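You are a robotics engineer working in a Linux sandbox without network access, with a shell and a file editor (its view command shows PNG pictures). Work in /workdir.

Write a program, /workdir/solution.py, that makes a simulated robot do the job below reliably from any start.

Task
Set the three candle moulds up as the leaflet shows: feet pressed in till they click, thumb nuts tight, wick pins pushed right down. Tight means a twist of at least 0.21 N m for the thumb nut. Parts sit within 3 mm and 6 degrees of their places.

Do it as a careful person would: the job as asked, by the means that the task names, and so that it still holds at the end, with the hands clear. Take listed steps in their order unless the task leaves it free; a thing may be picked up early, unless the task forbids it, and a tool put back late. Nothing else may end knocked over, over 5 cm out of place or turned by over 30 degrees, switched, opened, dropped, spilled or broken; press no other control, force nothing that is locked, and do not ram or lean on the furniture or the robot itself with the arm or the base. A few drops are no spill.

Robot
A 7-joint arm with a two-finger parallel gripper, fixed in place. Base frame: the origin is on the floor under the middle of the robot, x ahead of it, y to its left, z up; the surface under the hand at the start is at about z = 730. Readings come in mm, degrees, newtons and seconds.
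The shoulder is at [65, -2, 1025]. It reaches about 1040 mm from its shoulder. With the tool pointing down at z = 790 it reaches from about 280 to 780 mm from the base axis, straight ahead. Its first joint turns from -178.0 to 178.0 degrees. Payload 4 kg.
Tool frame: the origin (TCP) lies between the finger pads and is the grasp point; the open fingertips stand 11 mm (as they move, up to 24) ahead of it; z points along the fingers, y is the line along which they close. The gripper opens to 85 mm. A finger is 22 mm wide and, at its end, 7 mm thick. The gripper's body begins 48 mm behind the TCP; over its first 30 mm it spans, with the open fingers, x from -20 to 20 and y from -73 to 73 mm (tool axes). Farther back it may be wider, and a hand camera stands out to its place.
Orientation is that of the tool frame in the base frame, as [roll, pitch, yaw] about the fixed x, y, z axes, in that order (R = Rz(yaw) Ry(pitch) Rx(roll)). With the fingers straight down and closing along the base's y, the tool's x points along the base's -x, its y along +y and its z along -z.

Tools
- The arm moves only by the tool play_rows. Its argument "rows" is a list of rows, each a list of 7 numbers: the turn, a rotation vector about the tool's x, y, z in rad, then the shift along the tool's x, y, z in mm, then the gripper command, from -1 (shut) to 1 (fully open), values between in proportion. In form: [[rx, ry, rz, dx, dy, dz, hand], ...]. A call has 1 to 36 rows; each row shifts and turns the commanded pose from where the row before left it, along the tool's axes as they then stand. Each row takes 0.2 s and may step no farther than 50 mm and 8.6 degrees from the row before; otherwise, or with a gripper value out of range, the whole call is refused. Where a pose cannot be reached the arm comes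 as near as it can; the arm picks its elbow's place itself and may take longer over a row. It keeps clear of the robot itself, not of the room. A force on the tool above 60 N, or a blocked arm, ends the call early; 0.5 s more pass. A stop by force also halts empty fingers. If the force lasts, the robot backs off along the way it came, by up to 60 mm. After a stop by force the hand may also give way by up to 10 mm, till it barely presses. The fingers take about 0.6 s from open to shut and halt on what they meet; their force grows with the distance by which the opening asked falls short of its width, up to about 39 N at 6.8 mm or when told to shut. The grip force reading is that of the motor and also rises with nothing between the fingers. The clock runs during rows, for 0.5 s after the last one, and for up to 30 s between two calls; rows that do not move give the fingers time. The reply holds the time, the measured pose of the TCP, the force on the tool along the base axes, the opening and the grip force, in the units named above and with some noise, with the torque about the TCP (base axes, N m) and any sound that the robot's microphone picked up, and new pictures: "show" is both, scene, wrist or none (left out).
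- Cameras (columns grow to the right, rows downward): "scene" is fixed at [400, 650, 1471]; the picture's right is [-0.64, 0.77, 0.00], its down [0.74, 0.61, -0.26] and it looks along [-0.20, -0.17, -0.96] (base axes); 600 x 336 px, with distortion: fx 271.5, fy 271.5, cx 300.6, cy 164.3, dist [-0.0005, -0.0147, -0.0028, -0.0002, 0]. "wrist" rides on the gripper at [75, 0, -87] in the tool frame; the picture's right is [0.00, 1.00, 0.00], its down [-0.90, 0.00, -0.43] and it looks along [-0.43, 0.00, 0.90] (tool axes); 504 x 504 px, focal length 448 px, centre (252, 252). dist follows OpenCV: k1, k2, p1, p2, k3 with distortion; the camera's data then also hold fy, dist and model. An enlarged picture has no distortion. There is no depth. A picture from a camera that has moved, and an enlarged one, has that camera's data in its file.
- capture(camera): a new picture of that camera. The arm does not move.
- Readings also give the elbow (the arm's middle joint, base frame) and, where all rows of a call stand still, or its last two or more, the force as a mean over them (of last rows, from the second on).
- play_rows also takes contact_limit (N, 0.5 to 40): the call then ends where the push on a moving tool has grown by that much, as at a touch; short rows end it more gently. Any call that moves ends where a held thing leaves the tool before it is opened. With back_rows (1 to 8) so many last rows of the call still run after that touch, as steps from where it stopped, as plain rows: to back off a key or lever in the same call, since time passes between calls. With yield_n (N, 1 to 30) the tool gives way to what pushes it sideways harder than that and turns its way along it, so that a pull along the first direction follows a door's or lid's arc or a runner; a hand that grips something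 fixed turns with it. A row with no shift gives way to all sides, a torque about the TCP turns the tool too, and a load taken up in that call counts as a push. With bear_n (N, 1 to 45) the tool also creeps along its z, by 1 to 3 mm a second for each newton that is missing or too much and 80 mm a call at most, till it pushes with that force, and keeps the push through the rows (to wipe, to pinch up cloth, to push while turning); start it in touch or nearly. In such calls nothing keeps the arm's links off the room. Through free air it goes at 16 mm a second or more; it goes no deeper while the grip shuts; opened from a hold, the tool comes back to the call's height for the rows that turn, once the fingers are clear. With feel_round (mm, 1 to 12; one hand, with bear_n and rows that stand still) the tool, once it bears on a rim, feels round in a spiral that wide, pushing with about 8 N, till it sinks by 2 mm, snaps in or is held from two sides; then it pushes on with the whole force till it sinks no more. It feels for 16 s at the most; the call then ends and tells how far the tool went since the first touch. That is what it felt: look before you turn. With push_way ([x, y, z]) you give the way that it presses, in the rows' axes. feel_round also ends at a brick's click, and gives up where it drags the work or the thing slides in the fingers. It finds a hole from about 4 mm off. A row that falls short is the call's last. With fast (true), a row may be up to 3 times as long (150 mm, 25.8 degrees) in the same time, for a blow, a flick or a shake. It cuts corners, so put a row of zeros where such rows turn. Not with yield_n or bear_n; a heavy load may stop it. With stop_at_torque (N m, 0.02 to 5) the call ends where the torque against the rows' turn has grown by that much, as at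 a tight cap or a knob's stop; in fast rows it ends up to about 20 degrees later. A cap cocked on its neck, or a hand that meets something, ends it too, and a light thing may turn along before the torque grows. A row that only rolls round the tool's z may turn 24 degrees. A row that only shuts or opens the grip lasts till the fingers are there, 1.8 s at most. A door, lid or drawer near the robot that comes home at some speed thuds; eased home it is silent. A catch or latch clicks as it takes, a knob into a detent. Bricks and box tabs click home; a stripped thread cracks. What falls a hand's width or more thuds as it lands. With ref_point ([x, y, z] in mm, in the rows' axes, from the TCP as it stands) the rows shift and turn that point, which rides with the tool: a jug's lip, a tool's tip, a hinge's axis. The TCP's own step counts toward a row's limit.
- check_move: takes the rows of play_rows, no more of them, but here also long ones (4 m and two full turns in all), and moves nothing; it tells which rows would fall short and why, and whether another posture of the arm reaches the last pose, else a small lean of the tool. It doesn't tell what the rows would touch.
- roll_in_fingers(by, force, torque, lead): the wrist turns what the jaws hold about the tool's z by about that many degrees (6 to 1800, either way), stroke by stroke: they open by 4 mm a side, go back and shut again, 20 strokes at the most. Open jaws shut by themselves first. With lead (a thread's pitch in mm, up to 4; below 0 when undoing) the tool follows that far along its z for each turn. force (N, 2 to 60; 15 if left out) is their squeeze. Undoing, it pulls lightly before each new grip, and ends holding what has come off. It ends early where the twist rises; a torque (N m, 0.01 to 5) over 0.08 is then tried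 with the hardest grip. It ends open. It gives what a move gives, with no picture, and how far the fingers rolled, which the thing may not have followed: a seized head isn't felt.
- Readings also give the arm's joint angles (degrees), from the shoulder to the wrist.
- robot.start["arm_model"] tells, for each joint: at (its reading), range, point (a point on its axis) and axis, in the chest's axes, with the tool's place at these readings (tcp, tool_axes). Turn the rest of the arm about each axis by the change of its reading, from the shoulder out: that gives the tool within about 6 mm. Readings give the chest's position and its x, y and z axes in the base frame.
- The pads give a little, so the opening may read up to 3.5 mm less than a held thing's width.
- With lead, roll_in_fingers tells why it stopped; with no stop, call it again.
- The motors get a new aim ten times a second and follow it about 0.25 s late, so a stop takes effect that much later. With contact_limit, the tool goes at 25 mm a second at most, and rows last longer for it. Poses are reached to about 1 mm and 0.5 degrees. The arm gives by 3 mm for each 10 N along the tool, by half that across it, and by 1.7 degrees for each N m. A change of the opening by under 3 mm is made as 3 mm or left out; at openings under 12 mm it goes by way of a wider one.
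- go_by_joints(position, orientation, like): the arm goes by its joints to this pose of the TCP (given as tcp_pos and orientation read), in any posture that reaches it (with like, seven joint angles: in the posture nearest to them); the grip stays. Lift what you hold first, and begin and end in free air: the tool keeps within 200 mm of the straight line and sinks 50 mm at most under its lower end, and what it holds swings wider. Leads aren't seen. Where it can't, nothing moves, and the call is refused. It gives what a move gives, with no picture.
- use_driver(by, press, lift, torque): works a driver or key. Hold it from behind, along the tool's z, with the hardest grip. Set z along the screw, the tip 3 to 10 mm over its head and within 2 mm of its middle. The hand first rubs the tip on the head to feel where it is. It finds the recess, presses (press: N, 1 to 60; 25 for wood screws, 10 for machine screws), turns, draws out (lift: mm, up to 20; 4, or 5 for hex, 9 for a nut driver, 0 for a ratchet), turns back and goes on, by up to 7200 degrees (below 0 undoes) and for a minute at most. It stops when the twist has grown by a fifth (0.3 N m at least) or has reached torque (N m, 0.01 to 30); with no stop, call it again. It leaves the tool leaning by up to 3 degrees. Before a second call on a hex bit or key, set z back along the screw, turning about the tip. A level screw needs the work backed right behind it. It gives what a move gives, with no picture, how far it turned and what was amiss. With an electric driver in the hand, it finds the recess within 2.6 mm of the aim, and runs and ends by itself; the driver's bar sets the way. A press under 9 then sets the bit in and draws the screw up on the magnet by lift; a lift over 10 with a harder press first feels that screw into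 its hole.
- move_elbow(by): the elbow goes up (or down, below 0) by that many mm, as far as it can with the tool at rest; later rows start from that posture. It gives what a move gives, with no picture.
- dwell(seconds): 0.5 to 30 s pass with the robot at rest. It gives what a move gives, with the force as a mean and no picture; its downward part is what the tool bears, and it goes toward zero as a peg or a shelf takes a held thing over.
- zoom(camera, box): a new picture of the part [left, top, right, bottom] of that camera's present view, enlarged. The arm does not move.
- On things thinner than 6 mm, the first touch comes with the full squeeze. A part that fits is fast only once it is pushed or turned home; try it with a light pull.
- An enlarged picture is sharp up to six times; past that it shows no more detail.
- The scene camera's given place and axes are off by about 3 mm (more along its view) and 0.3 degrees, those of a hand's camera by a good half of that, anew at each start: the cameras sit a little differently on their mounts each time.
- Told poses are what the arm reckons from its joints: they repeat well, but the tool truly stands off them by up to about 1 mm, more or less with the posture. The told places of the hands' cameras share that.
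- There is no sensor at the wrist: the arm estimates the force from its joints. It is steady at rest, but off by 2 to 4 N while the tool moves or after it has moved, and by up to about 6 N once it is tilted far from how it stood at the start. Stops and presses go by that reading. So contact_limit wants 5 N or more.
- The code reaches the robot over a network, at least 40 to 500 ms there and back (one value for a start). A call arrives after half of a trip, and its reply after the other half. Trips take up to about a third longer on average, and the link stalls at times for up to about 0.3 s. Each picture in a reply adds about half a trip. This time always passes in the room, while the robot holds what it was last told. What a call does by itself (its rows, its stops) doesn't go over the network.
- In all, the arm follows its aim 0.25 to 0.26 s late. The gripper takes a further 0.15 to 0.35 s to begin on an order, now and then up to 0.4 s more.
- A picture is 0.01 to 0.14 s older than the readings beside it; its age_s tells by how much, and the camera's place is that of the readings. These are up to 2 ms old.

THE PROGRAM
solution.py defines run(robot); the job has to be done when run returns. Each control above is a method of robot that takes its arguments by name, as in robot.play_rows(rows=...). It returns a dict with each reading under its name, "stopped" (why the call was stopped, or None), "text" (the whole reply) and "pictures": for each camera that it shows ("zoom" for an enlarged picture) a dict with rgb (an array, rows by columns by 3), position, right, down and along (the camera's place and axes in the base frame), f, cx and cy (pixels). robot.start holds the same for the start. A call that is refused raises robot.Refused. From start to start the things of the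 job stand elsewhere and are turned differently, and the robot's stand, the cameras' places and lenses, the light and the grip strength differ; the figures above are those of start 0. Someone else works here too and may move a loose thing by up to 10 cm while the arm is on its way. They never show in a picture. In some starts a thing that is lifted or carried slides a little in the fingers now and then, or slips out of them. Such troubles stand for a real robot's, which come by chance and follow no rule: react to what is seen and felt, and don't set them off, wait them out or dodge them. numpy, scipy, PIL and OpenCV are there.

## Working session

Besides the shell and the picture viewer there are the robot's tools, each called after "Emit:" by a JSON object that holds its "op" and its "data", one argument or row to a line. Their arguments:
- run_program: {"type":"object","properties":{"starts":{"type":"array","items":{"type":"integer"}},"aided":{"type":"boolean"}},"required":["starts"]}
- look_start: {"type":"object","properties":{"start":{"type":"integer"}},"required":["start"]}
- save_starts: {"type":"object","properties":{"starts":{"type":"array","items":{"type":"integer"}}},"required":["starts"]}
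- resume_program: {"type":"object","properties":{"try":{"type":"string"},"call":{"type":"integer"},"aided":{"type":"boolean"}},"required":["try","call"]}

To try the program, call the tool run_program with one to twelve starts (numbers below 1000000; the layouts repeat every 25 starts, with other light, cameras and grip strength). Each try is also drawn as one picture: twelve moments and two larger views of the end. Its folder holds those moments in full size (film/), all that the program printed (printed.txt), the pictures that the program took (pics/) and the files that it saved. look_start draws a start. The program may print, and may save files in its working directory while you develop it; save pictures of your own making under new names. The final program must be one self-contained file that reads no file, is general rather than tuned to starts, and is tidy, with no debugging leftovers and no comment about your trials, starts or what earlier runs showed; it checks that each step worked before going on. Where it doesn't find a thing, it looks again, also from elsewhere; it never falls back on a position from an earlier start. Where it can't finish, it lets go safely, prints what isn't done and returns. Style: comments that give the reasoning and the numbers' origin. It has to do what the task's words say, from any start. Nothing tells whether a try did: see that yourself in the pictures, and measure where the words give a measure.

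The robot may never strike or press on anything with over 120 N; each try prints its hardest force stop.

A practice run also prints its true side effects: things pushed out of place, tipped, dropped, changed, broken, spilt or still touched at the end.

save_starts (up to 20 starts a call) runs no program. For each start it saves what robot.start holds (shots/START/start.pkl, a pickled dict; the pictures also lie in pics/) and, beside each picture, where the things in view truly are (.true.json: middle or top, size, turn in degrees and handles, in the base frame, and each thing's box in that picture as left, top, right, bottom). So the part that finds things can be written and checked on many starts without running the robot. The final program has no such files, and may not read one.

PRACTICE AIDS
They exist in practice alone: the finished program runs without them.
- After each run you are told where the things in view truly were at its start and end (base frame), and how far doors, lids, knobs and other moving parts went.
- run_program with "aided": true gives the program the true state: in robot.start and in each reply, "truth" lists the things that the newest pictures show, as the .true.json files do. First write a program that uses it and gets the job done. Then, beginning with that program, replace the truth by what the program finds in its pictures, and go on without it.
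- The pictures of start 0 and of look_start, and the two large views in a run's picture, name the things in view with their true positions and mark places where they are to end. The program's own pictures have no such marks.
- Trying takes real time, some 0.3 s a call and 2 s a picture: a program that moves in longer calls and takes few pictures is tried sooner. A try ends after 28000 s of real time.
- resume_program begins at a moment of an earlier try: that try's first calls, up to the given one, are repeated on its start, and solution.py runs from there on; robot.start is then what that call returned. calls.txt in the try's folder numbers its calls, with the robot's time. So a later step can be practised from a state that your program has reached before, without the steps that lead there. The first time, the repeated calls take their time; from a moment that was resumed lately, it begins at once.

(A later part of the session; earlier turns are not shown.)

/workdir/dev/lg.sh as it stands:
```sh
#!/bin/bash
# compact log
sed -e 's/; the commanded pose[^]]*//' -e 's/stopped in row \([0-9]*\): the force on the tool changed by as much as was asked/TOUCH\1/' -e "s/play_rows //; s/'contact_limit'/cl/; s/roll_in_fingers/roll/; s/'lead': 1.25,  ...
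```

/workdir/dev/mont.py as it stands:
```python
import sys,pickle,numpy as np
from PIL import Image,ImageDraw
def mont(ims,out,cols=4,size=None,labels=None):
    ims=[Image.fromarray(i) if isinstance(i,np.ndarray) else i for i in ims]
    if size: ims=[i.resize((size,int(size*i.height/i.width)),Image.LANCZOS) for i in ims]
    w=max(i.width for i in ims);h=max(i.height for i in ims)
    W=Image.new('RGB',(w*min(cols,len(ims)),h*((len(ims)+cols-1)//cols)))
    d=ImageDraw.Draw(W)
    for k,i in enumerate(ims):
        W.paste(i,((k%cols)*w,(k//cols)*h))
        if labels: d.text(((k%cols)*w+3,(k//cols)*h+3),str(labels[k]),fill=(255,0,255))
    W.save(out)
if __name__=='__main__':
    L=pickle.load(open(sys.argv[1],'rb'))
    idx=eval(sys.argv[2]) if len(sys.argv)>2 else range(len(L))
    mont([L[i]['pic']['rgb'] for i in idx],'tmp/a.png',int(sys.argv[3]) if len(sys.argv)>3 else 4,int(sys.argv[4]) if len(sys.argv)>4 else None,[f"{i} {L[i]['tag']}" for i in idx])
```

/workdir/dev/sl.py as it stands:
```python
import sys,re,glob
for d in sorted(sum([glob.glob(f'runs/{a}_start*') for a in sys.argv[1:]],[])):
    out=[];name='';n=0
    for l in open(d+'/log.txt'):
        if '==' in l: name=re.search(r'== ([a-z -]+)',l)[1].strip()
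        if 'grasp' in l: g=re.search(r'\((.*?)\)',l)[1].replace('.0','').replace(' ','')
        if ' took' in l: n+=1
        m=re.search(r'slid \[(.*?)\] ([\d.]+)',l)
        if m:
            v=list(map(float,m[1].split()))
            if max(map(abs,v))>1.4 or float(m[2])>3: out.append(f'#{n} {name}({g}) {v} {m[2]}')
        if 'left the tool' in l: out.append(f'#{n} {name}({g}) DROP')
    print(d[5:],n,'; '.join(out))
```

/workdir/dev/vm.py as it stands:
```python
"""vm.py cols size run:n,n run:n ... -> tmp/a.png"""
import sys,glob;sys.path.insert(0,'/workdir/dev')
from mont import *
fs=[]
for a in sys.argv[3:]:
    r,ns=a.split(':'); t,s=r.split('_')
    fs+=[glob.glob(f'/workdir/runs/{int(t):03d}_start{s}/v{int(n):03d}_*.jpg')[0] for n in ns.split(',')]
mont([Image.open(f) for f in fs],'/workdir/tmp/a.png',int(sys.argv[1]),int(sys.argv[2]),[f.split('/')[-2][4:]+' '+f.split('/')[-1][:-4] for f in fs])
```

Emit:
{"op": "run_program", "data": {
  "starts": [100,103,104,105,106,107,108,109,111,112,113,115]
}}

```text
start 100: the program ran to its end; ended at 1311 s after 570 calls; force stops 0; side effects: none; picture: runs/027_start100/film.png
truly, at the start (base frame, mm): square mould tube middle [485.0, 109.0, 779.0], turned -176.0 degrees; wick pin middle [554.0, 380.0, 799.0], turned -90.0 degrees; round mould tube middle [341.0, 170.0, 779.0], turned -133.0 degrees; wick pin middle [554.0, 321.0, 799.0], turned -90.0 degrees; six-sided mould tube middle [396.0, 65.0, 779.0], turned 32.0 degrees; wick pin middle [554.0, 259.0, 799.0], turned -90.0 degrees; wick bridge middle [358.0, 354.0, 746.0], turned -89.0 degrees; square mould foot middle [268.0, 366.0, 753.0], turned 44.0 degrees; round mould foot middle [562.0, 523.0, 753.0], turned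 95.0 degrees; six-sided mould foot middle [239.0, 531.0, 751.0], turned -163.0 degrees; thumb nut middle [260.0, 435.0, 747.0], turned -118.0 degrees; thumb nut middle [260.0, 181.0, 747.0], turned 99.0 degrees; mould base plate middle [450.0, 320.0, 809.0], turned -90.0 degrees; candle mould board middle [420.0, 320.0, 754.0], turned -90.0 degrees
truly, at the end (base frame, mm): square mould tube middle [451.0, 395.0, 808.0], turned -90.0 degrees; wick pin middle [451.0, 394.0, 822.0], turned -90.0 degrees; round mould tube middle [451.0, 320.0, 808.0], turned -155.0 degrees; wick pin middle [450.0, 319.0, 822.0], turned 82.0 degrees; six-sided mould tube middle [450.0, 244.0, 808.0], turned 90.0 degrees; wick pin middle [451.0, 244.0, 822.0], turned -69.0 degrees; wick bridge middle [451.0, 319.0, 855.0], turned -90.0 degrees; square mould foot middle [451.0, 395.0, 765.0], turned 1.0 degrees; round mould foot middle [450.0, 320.0, 765.0], turned -177.0 degrees; six-sided mould foot middle [450.0, 245.0, 765.0], turned -90.0 degrees; thumb nut middle [450.0, 196.0, 870.0], turned 2.0 degrees; thumb nut middle [451.0, 444.0, 870.0], turned 45.0 degrees; mould base plate middle [450.0, 320.0, 809.0], turned -90.0 degrees; candle mould board middle [420.0, 320.0, 754.0], turned -90.0 degrees; candle mould leaflet middle [751.0, 371.0, 863.0], turned -95.0 degrees; candle tin lid middle [680.0, 60.0, 737.0], turned -90.0 degrees
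Trouble: the fingers didn't get the thumb nut
The moulds are set up.

start 103: the program ran to its end; ended at 1358 s after 554 calls; force stops 0; side effects: none; picture: runs/027_start103/film.png
truly, at the start (base frame, mm): square mould tube middle [363.0, 38.0, 779.0], turned 63.0 degrees; wick pin middle [604.0, 380.0, 799.0], turned -90.0 degrees; round mould tube middle [313.0, 158.0, 779.0], turned 29.0 degrees; wick pin middle [604.0, 321.0, 799.0], turned -90.0 degrees; six-sided mould tube middle [533.0, 113.0, 779.0], turned 108.0 degrees; wick pin middle [604.0, 259.0, 799.0], turned -90.0 degrees; wick bridge middle [398.0, 320.0, 746.0], turned -90.0 degrees; square mould foot middle [305.0, 622.0, 751.0], turned 35.0 degrees; round mould foot middle [309.0, 454.0, 753.0], turned 140.0 degrees; six-sided mould foot middle [550.0, 575.0, 753.0], turned -165.0 degrees; thumb nut middle [335.0, 390.0, 747.0], turned -90.0 degrees; thumb nut middle [309.0, 227.0, 747.0], turned -132.0 degrees; leaf cloth middle [634.0, -112.0, 751.0], its own corners [[535.0, -100.0, 740.0], [623.0, -79.0, 731.0], [789.0, -49.0, 740.0], [634.0, -222.0, 732.0]], 28% lying open; candle tin lid middle [730.0, 60.0, 737.0], turned -90.0 degrees
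truly, at the end (base frame, mm): square mould tube middle [501.0, 395.0, 808.0], turned 90.0 degrees; wick pin middle [501.0, 320.0, 822.0], turned 23.0 degrees; round mould tube middle [501.0, 320.0, 808.0], turned 113.0 degrees; wick pin middle [500.0, 395.0, 822.0], turned -78.0 degrees; six-sided mould tube middle [501.0, 245.0, 808.0], turned 90.0 degrees; wick pin middle [500.0, 245.0, 822.0], turned -159.0 degrees; wick bridge middle [501.0, 319.0, 855.0], turned -90.0 degrees; square mould foot middle [501.0, 395.0, 765.0], turned 0.0 degrees; round mould foot middle [500.0, 320.0, 765.0], turned 162.0 degrees; six-sided mould foot middle [500.0, 245.0, 765.0], turned 90.0 degrees; thumb nut middle [501.0, 444.0, 870.0], turned -175.0 degrees; thumb nut middle [500.0, 196.0, 870.0], turned 25.0 degrees; mould base plate middle [500.0, 320.0, 809.0], turned -90.0 degrees; candle mould board middle [470.0, 320.0, 754.0], turned -90.0 degrees; candle mould leaflet middle [796.0, 356.0, 863.0], turned -79.0 degrees; candle tin lid middle [730.0, 60.0, 737.0], turned -90.0 degrees
The moulds are set up.

start 104: the program ran to its end; ended at 1776 s after 1060 calls; force stops 0; side effects: mould pin on the floor; picture: runs/027_start104/film.png
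truly, at the start (base frame, mm): square mould tube middle [602.0, 177.0, 777.0], turned -137.0 degrees; wick pin middle [554.0, 480.0, 799.0], turned -90.0 degrees; round mould tube middle [318.0, 160.0, 779.0], turned 14.0 degrees; wick pin middle [554.0, 421.0, 799.0], turned -90.0 degrees; six-sided mould tube middle [263.0, 280.0, 779.0], turned -61.0 degrees; wick pin middle [554.0, 359.0, 799.0], turned -90.0 degrees; wick bridge middle [348.0, 420.0, 746.0], turned -90.0 degrees; square mould foot middle [474.0, 622.0, 753.0], turned 53.0 degrees; round mould foot middle [565.0, 688.0, 753.0], turned 7.0 degrees; six-sided mould foot middle [342.0, 640.0, 753.0], turned 149.0 degrees; thumb nut middle [253.0, 517.0, 747.0], turned 70.0 degrees; thumb nut middle [253.0, 350.0, 747.0], turned 130.0 degrees; mould base plate middle [450.0, 420.0, 809.0], turned -90.0 degrees; candle mould board middle [420.0, 420.0, 754.0], turned -90.0 degrees
truly, at the end (base frame, mm): square mould tube middle [450.0, 495.0, 808.0], turned 0.0 degrees; wick pin middle [390.0, 336.0, 5.0], turned 61.0 degrees; round mould tube middle [450.0, 420.0, 808.0], turned 99.0 degrees; wick pin middle [450.0, 495.0, 822.0], turned -93.0 degrees; six-sided mould tube middle [449.0, 345.0, 808.0], turned 29.0 degrees; wick pin middle [554.0, 359.0, 799.0], turned -90.0 degrees; wick bridge middle [450.0, 420.0, 855.0], turned -91.0 degrees; square mould foot middle [450.0, 495.0, 765.0], turned 179.0 degrees; round mould foot middle [450.0, 420.0, 765.0], turned 54.0 degrees; six-sided mould foot middle [449.0, 345.0, 765.0], turned -91.0 degrees; thumb nut middle [451.0, 544.0, 870.0], turned 33.0 degrees; thumb nut middle [448.0, 296.0, 870.0], turned -63.0 degrees; mould base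 plate middle [450.0, 420.0, 809.0], turned -91.0 degrees; candle mould board middle [420.0, 420.0, 754.0], turned -90.0 degrees
Trouble: the base plate has moved
Trouble: the base plate has moved
Trouble: the base plate has moved
Trouble: the thumb nut doesn't go in
Trouble: the wick pin doesn't sit in its place
Trouble: the wick pin doesn't go in
Trouble: the wick pin doesn't go in
Trouble: the wick pin doesn't go in
Trouble: the wick pin doesn't go in
Trouble: the wick pin doesn't go in
Giving up: the wick pin doesn't go in.
Not done: fit the wick pin, fit the wick pin.

start 105: the program ran to its end; ended at 1296 s after 594 calls; force stops 0; side effects: none; picture: runs/027_start105/film.png
truly, at the start (base frame, mm): square mould tube middle [655.0, 120.0, 751.0], turned 109.0 degrees; wick pin middle [554.0, 380.0, 799.0], turned -90.0 degrees; round mould tube middle [267.0, 118.0, 779.0], turned -173.0 degrees; wick pin middle [554.0, 321.0, 799.0], turned -90.0 degrees; six-sided mould tube middle [294.0, 354.0, 779.0], turned -79.0 degrees; wick pin middle [554.0, 259.0, 799.0], turned -90.0 degrees; wick bridge middle [348.0, 320.0, 746.0], turned -90.0 degrees; square mould foot middle [433.0, 622.0, 750.0], turned -77.0 degrees; round mould foot middle [483.0, 521.0, 753.0], turned -159.0 degrees; six-sided mould foot middle [324.0, 518.0, 753.0], turned -147.0 degrees; thumb nut middle [295.0, 432.0, 747.0], turned -76.0 degrees; thumb nut middle [299.0, 277.0, 747.0], turned 9.0 degrees; mould base plate middle [450.0, 320.0, 809.0], turned -90.0 degrees; candle mould board middle [420.0, 320.0, 754.0], turned -90.0 degrees; candle mould leaflet middle [729.0, 392.0, 863.0], turned -89.0 degrees
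truly, at the end (base frame, mm): square mould tube middle [451.0, 395.0, 808.0], turned 90.0 degrees; wick pin middle [450.0, 320.0, 822.0], turned 68.0 degrees; round mould tube middle [451.0, 320.0, 808.0], turned -120.0 degrees; wick pin middle [451.0, 395.0, 822.0], turned -89.0 degrees; six-sided mould tube middle [450.0, 245.0, 808.0], turned -30.0 degrees; wick pin middle [450.0, 245.0, 822.0], turned -151.0 degrees; wick bridge middle [451.0, 320.0, 855.0], turned -90.0 degrees; square mould foot middle [451.0, 395.0, 765.0], turned 0.0 degrees; round mould foot middle [450.0, 320.0, 765.0], turned -69.0 degrees; six-sided mould foot middle [450.0, 245.0, 765.0], turned -150.0 degrees; thumb nut middle [450.0, 196.0, 870.0], turned 101.0 degrees; thumb nut middle [451.0, 444.0, 870.0], turned -82.0 degrees; mould base plate middle [450.0, 320.0, 809.0], turned -90.0 degrees; candle mould board middle [420.0, 320.0, 754.0], turned -90.0 degrees; candle mould leaflet middle [729.0, 392.0, 863.0], turned -89.0 degrees; candle tin lid middle [680.0, 60.0, 737.0], turned -90.0 degrees
The moulds are set up.

start 106: the program ran to its end; ended at 1275 s after 619 calls; force stops 0; side effects: none; picture: runs/027_start106/film.png
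truly, at the start (base frame, mm): square mould tube middle [458.0, 220.0, 779.0], turned -82.0 degrees; wick pin middle [554.0, 480.0, 799.0], turned -90.0 degrees; round mould tube middle [275.0, 257.0, 779.0], turned -83.0 degrees; wick pin middle [554.0, 421.0, 799.0], turned -90.0 degrees; six-sided mould tube middle [387.0, 191.0, 779.0], turned 176.0 degrees; wick pin middle [554.0, 359.0, 799.0], turned -90.0 degrees; wick bridge middle [348.0, 420.0, 746.0], turned -90.0 degrees; square mould foot middle [427.0, 606.0, 753.0], turned 84.0 degrees; round mould foot middle [566.0, 655.0, 753.0], turned 28.0 degrees; six-sided mould foot middle [293.0, 723.0, 750.0], turned -104.0 degrees; thumb nut middle [302.0, 564.0, 747.0], turned 151.0 degrees; thumb nut middle [240.0, 356.0, 740.0], turned 119.0 degrees
truly, at the end (base frame, mm): square mould tube middle [451.0, 495.0, 808.0], turned -90.0 degrees; wick pin middle [451.0, 495.0, 822.0], turned -112.0 degrees; round mould tube middle [450.0, 420.0, 808.0], turned -31.0 degrees; wick pin middle [451.0, 419.0, 822.0], turned 36.0 degrees; six-sided mould tube middle [451.0, 345.0, 808.0], turned -90.0 degrees; wick pin middle [451.0, 345.0, 822.0], turned 45.0 degrees; wick bridge middle [451.0, 420.0, 855.0], turned -90.0 degrees; square mould foot middle [451.0, 495.0, 765.0], turned 180.0 degrees; round mould foot middle [450.0, 420.0, 765.0], turned 53.0 degrees; six-sided mould foot middle [450.0, 345.0, 765.0], turned 90.0 degrees; thumb nut middle [450.0, 296.0, 870.0], turned -66.0 degrees; thumb nut middle [451.0, 544.0, 870.0], turned 93.0 degrees; mould base plate middle [450.0, 420.0, 809.0], turned -90.0 degrees; candle mould board middle [420.0, 420.0, 754.0], turned -90.0 degrees; candle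 mould leaflet middle [724.0, 504.0, 863.0], turned -92.0 degrees; candle tin lid middle [680.0, 160.0, 737.0], turned -90.0 degrees
The moulds are set up.

start 107: the program ran to its end; ended at 1194 s after 521 calls; force stops 0; side effects: none; picture: runs/027_start107/film.png
truly, at the start (base frame, mm): square mould tube middle [615.0, 161.0, 779.0], turned -41.0 degrees; wick pin middle [604.0, 430.0, 799.0], turned -90.0 degrees; round mould tube middle [538.0, 143.0, 779.0], turned 94.0 degrees; wick pin middle [604.0, 371.0, 799.0], turned -90.0 degrees; six-sided mould tube middle [474.0, 97.0, 779.0], turned 87.0 degrees; wick pin middle [604.0, 309.0, 799.0], turned -90.0 degrees; wick bridge middle [398.0, 370.0, 746.0], turned -90.0 degrees; square mould foot middle [594.0, 612.0, 753.0], turned 46.0 degrees; round mould foot middle [471.0, 671.0, 751.0], turned -156.0 degrees; six-sided mould foot middle [383.0, 601.0, 753.0], turned -149.0 degrees; thumb nut middle [335.0, 440.0, 747.0], turned -90.0 degrees; thumb nut middle [313.0, 280.0, 747.0], turned -73.0 degrees; mould base plate middle [500.0, 370.0, 809.0], turned -90.0 degrees; candle mould board middle [470.0, 370.0, 754.0], turned -90.0 degrees
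truly, at the end (base frame, mm): square mould tube middle [500.0, 444.0, 808.0], turned 0.0 degrees; wick pin middle [604.0, 429.0, 799.0], turned -90.0 degrees; round mould tube middle [501.0, 369.0, 808.0], turned 68.0 degrees; wick pin middle [604.0, 371.0, 799.0], turned -90.0 degrees; six-sided mould tube middle [500.0, 295.0, 808.0], turned 149.0 degrees; wick pin middle [604.0, 309.0, 799.0], turned -90.0 degrees; wick bridge middle [500.0, 369.0, 855.0], turned -90.0 degrees; square mould foot middle [500.0, 444.0, 765.0], turned 0.0 degrees; round mould foot middle [500.0, 369.0, 765.0], turned -91.0 degrees; six-sided mould foot middle [500.0, 294.0, 765.0], turned 149.0 degrees; thumb nut middle [500.0, 245.0, 870.0], turned -90.0 degrees; thumb nut middle [500.0, 493.0, 871.0], turned 20.0 degrees; mould base plate middle [500.0, 369.0, 809.0], turned -90.0 degrees; candle mould board middle [470.0, 370.0, 754.0], turned -90.0 degrees; candle mould leaflet middle [805.0, 389.0, 863.0], turned -95.0 degrees; candle tin lid middle [730.0, 110.0, 737.0], turned -90.0 degrees
Trouble: the square foot slipped out
Trouble: the thumb nut slipped out
Trouble: a thumb nut doesn't get tight
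Trouble: a thumb nut doesn't get tight
Trouble: a thumb nut doesn't get tight
Trouble: the thumb nut doesn't sit in its place
Trouble: the thumb nut doesn't sit in its place
Trouble: the thumb nut doesn't sit in its place
Giving up: the thumb nut doesn't sit in its place.
Not done: fit the wick pin, fit the wick pin, fit the wick pin, tighten the thumb nuts.

start 108: the program ran to its end; ended at 1335 s after 615 calls; force stops 0; side effects: none; picture: runs/027_start108/film.png
truly, at the start (base frame, mm): square mould tube middle [622.0, 143.0, 779.0], turned 145.0 degrees; wick pin middle [604.0, 430.0, 799.0], turned -90.0 degrees; round mould tube middle [392.0, 170.0, 779.0], turned -46.0 degrees; wick pin middle [604.0, 371.0, 799.0], turned -90.0 degrees; six-sided mould tube middle [360.0, 91.0, 779.0], turned -86.0 degrees; wick pin middle [604.0, 309.0, 799.0], turned -90.0 degrees; wick bridge middle [398.0, 370.0, 746.0], turned -90.0 degrees; square mould foot middle [505.0, 631.0, 753.0], turned -68.0 degrees; round mould foot middle [580.0, 595.0, 753.0], turned -90.0 degrees; six-sided mould foot middle [294.0, 646.0, 752.0], turned -72.0 degrees; thumb nut middle [291.0, 502.0, 740.0], turned -149.0 degrees; thumb nut middle [305.0, 258.0, 747.0], turned 20.0 degrees; candle tin lid middle [730.0, 110.0, 737.0], turned -90.0 degrees; leaf cloth middle [634.0, -62.0, 751.0], its own corners [[535.0, -50.0, 740.0], [623.0, -29.0, 731.0], [789.0, 1.0, 740.0], [634.0, -172.0, 732.0]], 28% lying open; mould base plate middle [500.0, 370.0, 809.0], turned -90.0 degrees; candle mould board middle [470.0, 370.0, 754.0], turned -90.0 degrees
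truly, at the end (base frame, mm): square mould tube middle [501.0, 446.0, 808.0], turned 180.0 degrees; wick pin middle [502.0, 445.0, 822.0], turned -128.0 degrees; round mould tube middle [501.0, 370.0, 808.0], turned -2.0 degrees; wick pin middle [502.0, 371.0, 822.0], turned 73.0 degrees; six-sided mould tube middle [500.0, 295.0, 808.0], turned -30.0 degrees; wick pin middle [501.0, 295.0, 822.0], turned 64.0 degrees; wick bridge middle [501.0, 370.0, 855.0], turned -90.0 degrees; square mould foot middle [501.0, 445.0, 765.0], turned 0.0 degrees; round mould foot middle [501.0, 370.0, 765.0], turned -48.0 degrees; six-sided mould foot middle [500.0, 295.0, 765.0], turned 30.0 degrees; thumb nut middle [501.0, 494.0, 870.0], turned 120.0 degrees; thumb nut middle [500.0, 246.0, 870.0], turned -141.0 degrees; mould base plate middle [501.0, 370.0, 809.0], turned -90.0 degrees; candle mould board middle [470.0, 370.0, 754.0], turned -90.0 degrees; candle mould leaflet middle [808.0, 424.0, 863.0], turned -84.0 degrees; candle tin lid middle [730.0, 110.0, 737.0], turned -90.0 degrees
The moulds are set up.

start 109: the program ran to its end; ended at 1439 s after 569 calls; force stops 0; side effects: none; picture: runs/027_start109/film.png
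truly, at the start (base frame, mm): square mould tube middle [568.0, 227.0, 779.0], turned -36.0 degrees; wick pin middle [554.0, 430.0, 799.0], turned -90.0 degrees; round mould tube middle [305.0, 35.0, 753.0], turned 0.0 degrees; wick pin middle [554.0, 371.0, 799.0], turned -90.0 degrees; six-sided mould tube middle [437.0, 182.0, 779.0], turned 18.0 degrees; wick pin middle [554.0, 309.0, 799.0], turned -90.0 degrees; wick bridge middle [348.0, 370.0, 746.0], turned -90.0 degrees; square mould foot middle [442.0, 559.0, 753.0], turned -114.0 degrees; round mould foot middle [447.0, 642.0, 753.0], turned -8.0 degrees; six-sided mould foot middle [274.0, 419.0, 753.0], turned 99.0 degrees; thumb nut middle [253.0, 523.0, 747.0], turned 4.0 degrees; thumb nut middle [279.0, 324.0, 747.0], turned 11.0 degrees; leaf cloth middle [584.0, -62.0, 751.0], its own corners [[485.0, -50.0, 740.0], [573.0, -29.0, 731.0], [739.0, 1.0, 740.0], [584.0, -172.0, 732.0]], 28% lying open; candle tin lid middle [680.0, 110.0, 737.0], turned -90.0 degrees; gift candle tin middle [770.0, 110.0, 752.0], turned -90.0 degrees; mould base plate middle [450.0, 370.0, 809.0], turned -90.0 degrees
truly, at the end (base frame, mm): square mould tube middle [451.0, 444.0, 808.0], turned 90.0 degrees; wick pin middle [451.0, 369.0, 822.0], turned -90.0 degrees; round mould tube middle [450.0, 370.0, 808.0], turned 7.0 degrees; wick pin middle [450.0, 445.0, 822.0], turned -24.0 degrees; six-sided mould tube middle [451.0, 295.0, 808.0], turned 30.0 degrees; wick pin middle [451.0, 294.0, 822.0], turned 89.0 degrees; wick bridge middle [451.0, 369.0, 855.0], turned -90.0 degrees; square mould foot middle [451.0, 445.0, 765.0], turned -90.0 degrees; round mould foot middle [451.0, 370.0, 765.0],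 turned 13.0 degrees; six-sided mould foot middle [450.0, 295.0, 765.0], turned 30.0 degrees; thumb nut middle [450.0, 246.0, 870.0], turned 172.0 degrees; thumb nut middle [451.0, 494.0, 870.0], turned -86.0 degrees; mould base plate middle [451.0, 370.0, 809.0], turned -90.0 degrees; candle mould board middle [420.0, 370.0, 754.0], turned -90.0 degrees; candle mould leaflet middle [733.0, 375.0, 863.0], turned -91.0 degrees; candle tin lid middle [680.0, 110.0, 737.0], turned -90.0 degrees
The moulds are set up.

start 111: the program ran to its end; ended at 437 s after 272 calls; force stops 0; side effects: none; picture: runs/027_start111/film.png
truly, at the start (base frame, mm): square mould tube middle [531.0, 86.0, 779.0], turned -61.0 degrees; wick pin middle [554.0, 430.0, 799.0], turned -90.0 degrees; round mould tube middle [276.0, 209.0, 779.0], turned -161.0 degrees; wick pin middle [554.0, 371.0, 799.0], turned -90.0 degrees; six-sided mould tube middle [267.0, 112.0, 779.0], turned -145.0 degrees; wick pin middle [554.0, 309.0, 799.0], turned -90.0 degrees; wick bridge middle [354.0, 201.0, 746.0], turned 85.0 degrees; square mould foot middle [437.0, 634.0, 753.0], turned 31.0 degrees; round mould foot middle [554.0, 606.0, 753.0], turned -91.0 degrees; six-sided mould foot middle [253.0, 626.0, 753.0], turned 134.0 degrees; thumb nut middle [259.0, 462.0, 747.0], turned 2.0 degrees; thumb nut middle [242.0, 305.0, 742.0], turned 4.0 degrees
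truly, at the end (base frame, mm): square mould tube middle [451.0, 445.0, 808.0], turned 90.0 degrees; wick pin middle [554.0, 430.0, 799.0], turned -90.0 degrees; round mould tube middle [450.0, 370.0, 808.0], turned -117.0 degrees; wick pin middle [554.0, 371.0, 799.0], turned -90.0 degrees; six-sided mould tube middle [451.0, 295.0, 808.0], turned -90.0 degrees; wick pin middle [554.0, 309.0, 799.0], turned -90.0 degrees; wick bridge middle [451.0, 365.0, 886.0], turned 90.0 degrees; square mould foot middle [450.0, 445.0, 765.0], turned 90.0 degrees; round mould foot middle [450.0, 370.0, 765.0], turned -46.0 degrees; six-sided mould foot middle [450.0, 295.0, 765.0], turned -90.0 degrees; thumb nut middle [259.0, 462.0, 747.0], turned 2.0 degrees; thumb nut middle [241.0, 305.0, 742.0], turned 3.0 degrees; mould base plate middle [450.0, 370.0, 809.0], turned -90.0 degrees; candle mould board middle [420.0, 370.0, 754.0], turned -90.0 degrees; candle mould leaflet middle [738.0, 419.0, 863.0], turned -87.0 degrees
Trouble: the bridge doesn't go in
Trouble: there is no room to set the bridge down
Trouble: there is no room to set the bridge down
Trouble: there is no room to set the bridge down
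Trouble: there is no room to set the bridge down
Trouble: there is no room to set the bridge down
Giving up: there is no room to set the bridge down.
Not done: fit the bridge, fit the thumb nut, fit the thumb nut, fit the wick pin, fit the wick pin, fit the wick pin, tighten the thumb nuts.

start 112: the program ran to its end; ended at 241 s after 95 calls; force stops 0; side effects: none; picture: runs/027_start112/film.png
truly, at the start (base frame, mm): square mould tube middle [533.0, 154.0, 779.0], turned 37.0 degrees; wick pin middle [554.0, 480.0, 799.0], turned -90.0 degrees; round mould tube middle [289.0, 434.0, 779.0], turned -176.0 degrees; wick pin middle [554.0, 421.0, 799.0], turned -90.0 degrees; six-sided mould tube middle [326.0, 231.0, 779.0], turned 129.0 degrees; wick pin middle [554.0, 359.0, 799.0], turned -90.0 degrees; wick bridge middle [352.0, 438.0, 746.0], turned 85.0 degrees; square mould foot middle [451.0, 667.0, 753.0], turned -13.0 degrees; round mould foot middle [560.0, 650.0, 753.0], turned -15.0 degrees; six-sided mould foot middle [273.0, 641.0, 753.0], turned -62.0 degrees; thumb nut middle [296.0, 520.0, 747.0], turned 151.0 degrees; thumb nut middle [252.0, 332.0, 747.0], turned 75.0 degrees; mould base plate middle [450.0, 420.0, 809.0], turned -90.0 degrees; candle mould board middle [420.0, 420.0, 754.0], turned -90.0 degrees; candle tin lid middle [680.0, 160.0, 737.0], turned -90.0 degrees
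truly, at the end (base frame, mm): square mould tube middle [533.0, 154.0, 779.0], turned 37.0 degrees; wick pin middle [554.0, 480.0, 799.0], turned -90.0 degrees; round mould tube middle [289.0, 434.0, 779.0], turned -176.0 degrees; wick pin middle [554.0, 421.0, 799.0], turned -90.0 degrees; six-sided mould tube middle [326.0, 231.0, 779.0], turned 129.0 degrees; wick pin middle [554.0, 359.0, 799.0], turned -90.0 degrees; wick bridge middle [352.0, 438.0, 746.0], turned 85.0 degrees; square mould foot middle [463.0, 599.0, 753.0], turned -9.0 degrees; round mould foot middle [560.0, 650.0, 753.0], turned -15.0 degrees; six-sided mould foot middle [273.0, 641.0, 753.0], turned -62.0 degrees; thumb nut middle [296.0, 520.0, 747.0], turned 151.0 degrees; thumb nut middle [252.0, 332.0, 747.0], turned 75.0 degrees; mould base plate middle [450.0, 420.0, 809.0], turned -90.0 degrees; candle mould board middle [420.0, 420.0, 754.0], turned -90.0 degrees
Trouble: there is no room to take the square foot
Trouble: there is no room to take the square foot
Trouble: there is no room to take the square foot
Trouble: there is no room to take the square foot
Trouble: there is no room to take the square foot
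Trouble: there is no room to take the square foot
Giving up: there is no room to take the square foot.
Not done: fit the square foot, fit the round foot, fit the six-sided foot, fit the square tube, fit the round tube, fit the six-sided tube, fit the bridge, fit the thumb nut, fit the thumb nut, fit the wick pin, fit the wick pin, fit the wick pin, tighten the thumb nuts.

start 113: the program ran to its end; ended at 1408 s after 623 calls; force stops 0; side effects: none; picture: runs/027_start113/film.png
truly, at the start (base frame, mm): square mould tube middle [367.0, 218.0, 779.0], turned 148.0 degrees; wick pin middle [604.0, 480.0, 799.0], turned -90.0 degrees; round mould tube middle [378.0, 134.0, 779.0], turned 45.0 degrees; wick pin middle [604.0, 421.0, 799.0], turned -90.0 degrees; six-sided mould tube middle [510.0, 228.0, 779.0], turned -70.0 degrees; wick pin middle [604.0, 359.0, 799.0], turned -90.0 degrees; wick bridge middle [398.0, 420.0, 746.0], turned -90.0 degrees; square mould foot middle [337.0, 551.0, 753.0], turned 3.0 degrees; round mould foot middle [497.0, 700.0, 753.0], turned -137.0 degrees; six-sided mould foot middle [411.0, 722.0, 750.0], turned -105.0 degrees; thumb nut middle [335.0, 490.0, 747.0], turned -90.0 degrees; thumb nut middle [305.0, 319.0, 747.0], turned 25.0 degrees; leaf cloth middle [634.0, -12.0, 751.0], its own corners [[535.0, 0.0, 740.0], [623.0, 21.0, 731.0], [789.0, 51.0, 740.0], [634.0, -122.0, 732.0]], 28% lying open
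truly, at the end (base frame, mm): square mould tube middle [501.0, 495.0, 808.0], turned -180.0 degrees; wick pin middle [500.0, 420.0, 822.0], turned 0.0 degrees; round mould tube middle [501.0, 420.0, 808.0], turned 146.0 degrees; wick pin middle [501.0, 494.0, 822.0], turned -117.0 degrees; six-sided mould tube middle [501.0, 345.0, 808.0], turned 90.0 degrees; wick pin middle [501.0, 344.0, 822.0], turned -89.0 degrees; wick bridge middle [501.0, 420.0, 855.0], turned -90.0 degrees; square mould foot middle [501.0, 495.0, 765.0], turned -1.0 degrees; round mould foot middle [501.0, 420.0, 765.0], turned 65.0 degrees; six-sided mould foot middle [500.0, 345.0, 765.0], turned 91.0 degrees; thumb nut middle [501.0, 544.0, 870.0], turned 155.0 degrees; thumb nut middle [500.0, 296.0, 870.0], turned -148.0 degrees; mould base plate middle [501.0, 420.0, 809.0], turned -90.0 degrees; candle mould board middle [470.0, 420.0, 754.0], turned -90.0 degrees; candle mould leaflet middle [779.0, 453.0, 863.0], turned -94.0 degrees; candle tin lid middle [730.0, 160.0, 737.0], turned -90.0 degrees
Trouble: the six-sided tube slipped out
The moulds are set up.

start 115: the program ran to its end; ended at 828 s after 398 calls; force stops 0; side effects: none; picture: runs/027_start115/film.png
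truly, at the start (base frame, mm): square mould tube middle [372.0, 194.0, 779.0], turned 81.0 degrees; wick pin middle [654.0, 380.0, 799.0], turned -90.0 degrees; round mould tube middle [446.0, 83.0, 779.0], turned -30.0 degrees; wick pin middle [654.0, 321.0, 799.0], turned -90.0 degrees; six-sided mould tube middle [557.0, 99.0, 779.0], turned -75.0 degrees; wick pin middle [654.0, 259.0, 799.0], turned -90.0 degrees; wick bridge middle [448.0, 320.0, 746.0], turned -90.0 degrees; square mould foot middle [491.0, 512.0, 753.0], turned 147.0 degrees; round mould foot middle [630.0, 545.0, 753.0], turned -90.0 degrees; six-sided mould foot middle [441.0, 599.0, 753.0], turned 121.0 degrees; thumb nut middle [384.0, 463.0, 747.0], turned -64.0 degrees; thumb nut middle [355.0, 269.0, 747.0], turned -146.0 degrees
truly, at the end (base frame, mm): square mould tube middle [425.0, 560.0, 779.0], turned -30.0 degrees; wick pin middle [654.0, 379.0, 799.0], turned -90.0 degrees; wick pin middle [654.0, 321.0, 799.0], turned -90.0 degrees; six-sided mould tube middle [557.0, 99.0, 779.0], turned -75.0 degrees; wick pin middle [654.0, 259.0, 799.0], turned -90.0 degrees; wick bridge middle [448.0, 320.0, 746.0], turned -90.0 degrees; square mould foot middle [551.0, 395.0, 765.0], turned 90.0 degrees; round mould foot middle [551.0, 320.0, 765.0], turned -44.0 degrees; thumb nut middle [384.0, 463.0, 747.0], turned -64.0 degrees; mould base plate middle [551.0, 320.0, 809.0], turned -90.0 degrees; candle mould board middle [520.0, 320.0, 754.0], turned -90.0 degrees
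Trouble: the base plate has moved
Trouble: the base plate has moved
Trouble: the base plate has moved
Trouble: the base plate has moved
Trouble: the base plate has moved
Trouble: the base plate is not to be seen
Trouble: the base plate has moved
Trouble: the base plate is not to be seen
Trouble: the base plate has moved
Trouble: the base plate is not to be seen
Giving up: the base plate has moved.
Not done: fit the square tube, fit the round tube, fit the six-sided tube, fit the bridge, fit the thumb nut, fit the thumb nut, fit the wick pin, fit the wick pin, fit the wick pin, tighten the thumb nuts.
```

```bash
cd /workdir && echo "#### 115"; dev/lg.sh 027_start115 170 | grep -v "glide miss" | awk '$1>=15' | grep -v " find " | head -60; echo "#### 112"; dev/lg.sh 027_start112 170 | tail -22 | head -12
```

```text
#### 115
 33 77 flat 0.8 [522.8 318.8 730. ] y-90.2 t0.0
 33 77 stock mount [-1.75 1.72 0.43] [552. 318.6 739. ] y-90.1 t0.0 16089
 33 77 == square foot [493.2 511. 739. ] y57.5 t0.0 real 176s
 33 77 grasp (0.0, 0.0, 0.0, 0.0) direct lean 0
 37 113 gate square foot 0.9 moved [0.1 1.3 0. ] tilt 0.0 v1
 43 123 took 49.1
 45 127 held [ 0.61 260. ] slid [ 0.8 1.4 -0.8] 0.4 [v2]
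 49 132 held [ 0.52 265. ] slid [-0.1 0.1 0.5] 0.7 [v3]
 57 143 inspect 2.19 [ 0.84 262. ] [-0.6 -0. 2.2] y89.1 t0.7 v4
 63 154 * {cl: 15} [552.6, 395.8, 804.3] F [-0.7, -0.7, 1.4] w 23.9 [TOUCH9]
 64 157 * {cl: 25} [552.3, 394.9, 803.6] F [0.9, -1.1, 2.9] w 19.9 [heard: snap, TOUCH10]
 66 160 pressed 0.47
 67 160 inspect 1.04 [ 0.91 267. ] [-0.5 0.1 1. ] y89.9 t0.6 v5
 67 160 == round foot [632.4 543.6 739. ] y-0.2 t0.0 real 228s
 67 160 grasp (0.0, 15.0, 1.0, 0.0) direct lean 15
 70 166 gate round foot 0.89 moved [-1.5 -0.8 -0. ] tilt 0.0 v6
 76 177 took 54.0
 78 181 held [ 0.93 294. ] slid [-0.4 1.6 1.1] 0.6 [v7]
 82 185 held [ 0.94 294. ] slid [ 0. 0. -0.] 0.1 [v8]
 90 195 inspect 1.6 [ 0.93 314. ] [-0.5 -0.3 1.6] y135.1 t0.4 v9
 96 207 * {cl: 15} [552.2, 319.0, 804.5] F [-1.0, -0.4, 3.4] w 23.9 [TOUCH9]
 97 210 * {cl: 25} [552.3, 318.2, 803.4] F [-0.8, -1.5, 2.7] w 23.9 [heard: snap, TOUCH10]
 99 213 pressed 0.85
 100 213 plate [ 0.97 717. ] moved [-1.1 -0.6 -0.5] v10
 100 213 inspect 0.69 [ 0.92 322. ] [-0.5 0.2 0.7] y135.1 t0.7 v11
 100 213 == six-sided foot [443.4 598.4 739. ] y1.2 t0.0 real 268s
 100 213 grasp (0.0, -15.0, 1.0, 0.0) direct lean 15
 103 220 gate six-sided foot 0.86 moved [-3.8 0.7 0. ] tilt 0.0 v12
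 109 231 took 52.7
 111 238 held [ 0.81 263. ] slid [0.5 1.6 0. ] 0.7 [v13]
 111 238 plate [ 0.99 301. ] moved [0.7 0.7 1.1] v14
 115 242 held [ 0.84 263. ] slid [ 0. 0. -0.] 0.1 [v15]
 123 252 inspect 2.01 [ 0.9 258. ] [-0.8 0.1 2. ] y-120.2 t0.5 v16
 129 268 * {cl: 15} [551.4, 243.3, 804.4] F [-0.5, 0.2, 2.4] w 23.9 [TOUCH9]
 130 271 * {cl: 25} [551.8, 243.7, 803.6] F [-0.4, 0.8, 1.9] w 19.9 [heard: snap, TOUCH9]
 132 274 pressed 0.5
 133 274 plate [ 0.21 659. ] moved [0. 0. 0.] v17
 133 274 inspect None [ 0.29 650. ] [-75.3 -2.1 -11.9] y0.2 t0.0 v18
 133 274 !! TROUBLE PlateMoved(the base plate has moved) measure_plate:1328 < _plate:1802 < inspect:1507 < _inspect:1816 < seat:1571 < finish:1685 < attend_to:1672
 137 284 flat 0.8 [552. 318.6 739. ] y-90.1 t0.0
 139 292 flat 0.81 [552. 318.2 739. ] y-90.1 t0.0
 143 300 grasp (0.0, -15.0, 3.0, 0.0) direct lean 12
 146 311 gate six-sided foot 0.85 moved [-0.3 0.1 0.4] tilt 0.6 v21
 152 322 * {} [552.8, 248.7, 833.0] F [-1.1, -0.2, -0.2] w 52.7 [heard: pop]
 152 322 took 52.7
 154 325 held [ 0.88 270. ] slid [-1.1 1.6 0.9] 0.7 [v22]
 158 328 held [ 0.89 270. ] slid [ 0. 0.1 -0. ] 0.2 [v23]
 166 339 inspect 2.0 [ 0.88 258. ] [-0.7 0.4 2. ] y-120.1 t0.5 v24
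 172 355 * {cl: 15} [552.6, 244.1, 804.7] F [-2.0, 0.7, 2.4] w 23.9 [TOUCH9]
 173 358 * {cl: 25} [553.8, 243.8, 803.6] F [-0.2, 0.8, 1.6] w 19.9 [heard: snap, TOUCH9]
 175 361 pressed 0.36
 176 361 plate [ 0.17 684. ] moved [0. 0. 0.] v25
 176 361 inspect None [ 0.28 670. ] [-75. -1.8 -11. ] y0.1 t0.0 v26
 176 361 !! TROUBLE PlateMoved(the base plate has moved) measure_plate:1328 < _plate:1802 < inspect:1507 < _inspect:1816 < seat:1571 < finish:1685 < attend_to:1672
 180 371 flat 0.82 [552.3 318.4 739. ] y-90.1 t0.0
 182 378 flat 0.82 [552.1 318.5 739. ] y-90.1 t0.0
 186 386 grasp (0.0, -15.0, 3.0, 0.0) direct lean 13
 189 397 gate six-sided foot 0.86 moved [-0.4 0.1 -0.8] tilt 0.7 v29
 195 407 * {} [552.6, 248.3, 834.2] F [-0.5, 0.3, -1.7] w 52.7 [heard: pop]
 195 407 took 52.7
#### 112
 41 105 find six-sided tube 2 [(0.36, [550, -12, 753], 90), (0.34, [539, 43, 775], 16), (0.31, [547, 37, 755], 86), (0.31, [547, 37, 755], 86)] 13s [v5, v6]
 45 119 find six-sided tube 2 [(0.65, [325, 234, 779], 0), (0.58, [325, 234, 779], 0), (0.58, [325, 234, 779], 0), (0.58, [325, 234, 779], 0)] 13s [v7, v8]
 49 134 find six-sided tube 2 [(0.25, [617, -29, 753], 87), (0.24, [592, 60, 753], 88), (0.24, [609, 45, 777], 48), (0.22, [574, -9, 774], 43)] 10s [v9, v10]
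 53 149 find six-sided tube 2 [(0.45, [288, 437, 779], 0), (0.44, [288, 437, 779], 0), (0.44, [288, 437, 779], 0), (0.31, [268, 411, 784], 17)] 8s [v11, v12]
 57 163 find square tube 2 [(0.75, [534, 157, 779], 0)] 0s [v13, v14]
 57 163 stock mount [-1.41 4. -1.47] [450. 423.3 739. ] y-89.9 t0.0 15316
 57 163 == square foot [450.4 670. 739. ] y77.5 t0.0 real 420s
 57 163 grasp (0.0, 15.0, 0.0, 6.0) staged lean 15
 60 171 gate square foot 0.01 moved [ 0.1 -0.7 -0. ] tilt 0.0 v15
 64 178 find square foot 2 [(0.8, [462, 602, 753], 0)] 0s [v16, v17]
 64 178 !! TROUBLE Trouble(there is no room to take the square foot) choose:1380 < take:1389 < install:1553 < finish:1684 < attend_to:1672
 69 188 find square foot 2 [(0.79, [462, 602, 753], 0)] 0s [v18, v19]
```

```bash
cd /workdir && cat tmp/p9a.txt tmp/p9b.txt | grep -E "FAIL|LOOP" | cut -c1-110; cat tmp/p9a.txt tmp/p9b.txt | wc -l; python dev/sl.py 027
```

```text
18  bridge       t 90 at[  50. -121.   12.] gap26 FAIL 3s
14  square foot  t180 at[-164.  -19.   14.] gap5 (-172, 0, 6)11+1S (-180, 0, 0)1+1S (-180, 0, 0)1+1S (-180, 0,
14  square foot  t180 at[-213.  -26.   14.] gap33 (-180, 0, 0)1+1S (-180, 0, 0)1+1S (-180, 0, 0)1+1S (-180, 0,
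2   round foot   t 90 at[-205.    7.   27.] gap51 (-82, 0, 0)2+1S (-90, 0, 0)1+1S (-90, 0, 0)1+1S (-90, 0, 0)1
20  square foot  t180 at[-173.   -8.   14.] gap6 (142, 0, 0)3+5S (97, 0, 0)1+1S (-90, 0, 0)1+1S (-90, 0, 0)1+1
2   six-sided fo t 90 at[-153.  -40.   27.] gap4 (-97, 0, 6)3+1S (-90, 0, 0)1+1S (-90, 0, 0)1+1S (-90, 0, 0)1+
20  thumb nut    t180 at[   7. -129.    8.] gap74 (-180, 2, 0)1+1S (-180, 2, 0)1+1S (-180, 2, 0)1+1S (-180, 2,
20  bridge       t 90 at[ -2. -96.  12.] gap36 FAIL 3s
42
027_start100 12 #9 thumb nut(15,0,0,0) [-1.6, -0.0, 0.2] 0.8
027_start103 12 
027_start104 18 #1 square foot(0,7.5,0,0) [-1.0, -1.7, 1.3] 0.5; #2 square foot(0,0,0,0) [0.5, -1.8, -0.3] 0.5; #3 round foot(0,30,0,6) [-1.5, -1.7, 1.8] 0.6; #4 round foot(0,0,0,0) [-0.0, -1.8, 0.6] 0.3; #5 six-sided foot(0,-7.5,0,0) [-0.5, -1.8, -0.3] 0.2; #6 square tube(0,15,0,0) [0.1, -1.7, -0.1] 1.0; #7 round tube(0,0,0,0) [0.6, -1.7, 0.4] 0.3; #8 six-sided tube(0,0,0,0) [-0.0, -1.8, 0.0] 0.5; #9 bridge(0,0,0,0) [1.1, -1.8, -0.7] 7.1; #9 bridge(0,0,0,0) [-1.3, -0.0, 0.4] 5.4; #10 thumb nut(15,7.5,0,0) [0.3, -1.7, 0.3] 0.5; #11 thumb nut(15,0,0,0) [-0.8, -1.8, 0.3] 2.3; #12 thumb nut(15,0,0,0) [-0.2, -1.6, 0.7] 0.9; #13 thumb nut(15,0,0,0) [-0.6, -1.7, -0.0] 1.1; #14 thumb nut(15,0,0,0) [-0.9, -1.7, 0.5] 0.7; #14 thumb nut(15,0,0,0) [0.6, -0.0, -1.1] 11.7; #15 thumb nut(15,0,0,0) [-0.4, -1.7, 0.5] 0.7; #15 thumb nut(15,0,0,0) [0.9, -0.0, -1.6] 16.6; #17 wick pin(0,7.5,0,0) [0.1, -1.8, -0.5] 0.4; #18 wick pin(0,0,2,0) [0.0, -1.6, -3.3] 1.4
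027_start105 14 #2 square foot(0,0,0,0) DROP; #4 six-sided foot(0,-15,1,0) [1.5, 0.0, 4.5] 1.4; #6 square tube(0,0,0,0) [-0.3, 0.1, 3.5] 0.4; #10 thumb nut(15,0,0,0) [-1.5, 0.1, 1.1] 1.0; #13 wick pin(0,0,0,0) [-0.0, 0.0, 1.7] 1.0
027_start106 14 #14 wick pin(0,0,0,0) [0.0, -0.2, 2.1] 0.6
027_start107 12 #1 square foot(0,22.5,0,6) [-0.4, -0.2, 2.5] 3.7; #1 square foot(0,0,0,0) DROP; #2 square foot(0,0,0,0) [-0.5, -0.2, 4.0] 0.3; #11 thumb nut(15,0,0,0) DROP; #12 thumb nut(15,0,1,0) [-1.9, -0.2, 4.4] 2.0
027_start108 13 
027_start109 13 
027_start111 8 #4 six-sided foot(0,-15,1,0) [0.9, 0.1, 2.4] 1.5; #8 bridge(0,0,0,0) [9.5, 0.0, 1.0] 0.2; #8 bridge(0,0,0,0) [-5.4, 0.0, -6.7] 1.2; #8 bridge(0,0,0,0) [-0.1, -0.1, -0.6] 4.3; #8 bridge(0,0,0,0) [5.5, 0.1, 7.0] 0.6; #8 bridge(0,0,0,0) [-4.2, -0.0, -1.6] 1.2
027_start112 0 
027_start113 15 #6 square tube(0,0,0,0) [-0.3, -0.0, 4.4] 0.1; #8 six-sided tube(0,-7.5,0,0) DROP; #13 wick pin(0,7.5,0,0) [0.4, 0.2, -3.8] 5.9; #13 wick pin(0,7.5,0,0) [-0.2, -0.1, 2.9] 1.9
027_start115 11 #2 round foot(0,15,1,0) [-0.4, 1.6, 1.1] 0.6; #3 six-sided foot(0,-15,1,0) [0.5, 1.6, 0.0] 0.7; #4 six-sided foot(0,-15,3,0) [-1.1, 1.6, 0.9] 0.7; #5 six-sided foot(0,-15,3,0) [-0.9, 1.6, 1.6] 0.4; #6 six-sided foot(0,-15,3,0) [-0.5, 1.6, 0.9] 0.4; #7 six-sided foot(0,-15,3,0) [-1.2, 1.6, 1.0] 0.5; #8 square tube(0,0,0,0) [-0.2, 1.5, 0.5] 0.5; #9 square tube(0,0,0,0) [-0.3, 1.5, 0.4] 0.3; #10 square tube(0,0,0,0) [-0.2, 1.5, 0.4] 0.4; #11 square tube(0,0,0,0) [-0.3, 1.5, -0.5] 0.3
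```

```bash
cd /workdir && python dev/vm.py 3 440 27_115:16,17,18 27_112:16,17,15; head -5 runs/027_start112/log.txt | cut -c1-200; head -4 runs/027_start115/log.txt | cut -c1-200; grep -h stock runs/02[67]*/log.txt | cut -c1-100
```

```text
   3      7   flat 0.97 [448.9 425.  739. ] y-90.0 t0.0
   5     12   flat 0.95 [448.3 424.7 739. ] y-90.1 t0.0
  29     53   flat 0.69 [420.6 422.9 730. ] y-89.9 t0.0
  29     53   find round foot 8 [(0.81, [560, 653, 753], 0)] 1s 
  29     53   find wick pin 8 [(0.77, [554, 425, 800], 1)] 1s 
   3      6   flat 0.28 [392.9 337.5 739. ] y-90.2 t0.0
   5     13   flat 0.35 [167.5 793.6 739. ] y-90.6 t0.0
   7     21   flat 0.93 [552.7 317.  739. ] y-90.1 t0.0
   9     26   flat 0.95 [552.  316.7 739. ] y-90.1 t0.0
  29     53 stock mount [ 0.03  0.2  -2.4 ] [500.8 370.1 739. ] y-90.0 t0.0 14992
  29     53 stock mount [-0.75 -1.02  0.93] [449.2 369.7 739. ] y-90.0 t0.0 14749
  33     93 stock mount [ 0.63 -0.16 -0.49] [500.3 419.  739. ] y-90.1 t0.0 16066
  31     59 stock mount [0.15 0.03 1.04] [449.7 369.2 739. ] y-90.1 t0.0 15189
  35     99 stock mount [ 0.13 -0.06  1.65] [329.8 500.  739. ] y-0.0 t0.0 14737
  29     55 stock mount [-0.78  0.63  3.17] [600.4  69.3 739. ] y-90.0 t0.0 14410
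  29     58 stock mount [ 0.97  1.88 -0.39] [449.5 319.5 739. ] y-90.0 t0.0 15273
  31     70 stock mount [-0.05 -0.16  1.44] [498.9 319.7 739. ] y-90.0 t0.0 14955
  29     54 stock mount [-1.5  -0.35  2.03] [448.9 418.6 739. ] y-90.0 t0.0 14922
  29     56 stock mount [-0.14  0.18  0.11] [449.8 319.4 739. ] y-90.0 t0.0 15489
  39    104 stock mount [ 0.29 -0.19  1.76] [450.2 420.7 739. ] y-90.0 t0.0 15283
  29     53 stock mount [ 0.36  1.38 -1.85] [498.7 369.9 739. ] y-90.0 t0.0 15123
  29     56 stock mount [-0.27 -0.3   0.19] [500.8 370.5 739. ] y-90.0 t0.0 14818
  29     65 stock mount [ 0.93 -0.61 -2.92] [449.9 369.  739. ] y-90.0 t0.0 15147
  31     66 stock mount [-0.62  0.32  3.35] [450.1 369.3 739. ] y-90.0 t0.0 15452
  57    163 stock mount [-1.41  4.   -1.47] [450.  423.3 739. ] y-89.9 t0.0 15316
  35     81 stock mount [-1.01  0.15 -0.75] [500.6 419.2 739. ] y-90.0 t0.0 15864
  33     77 stock mount [-1.75  1.72  0.43] [552.  318.6 739. ] y-90.1 t0.0 16089
```

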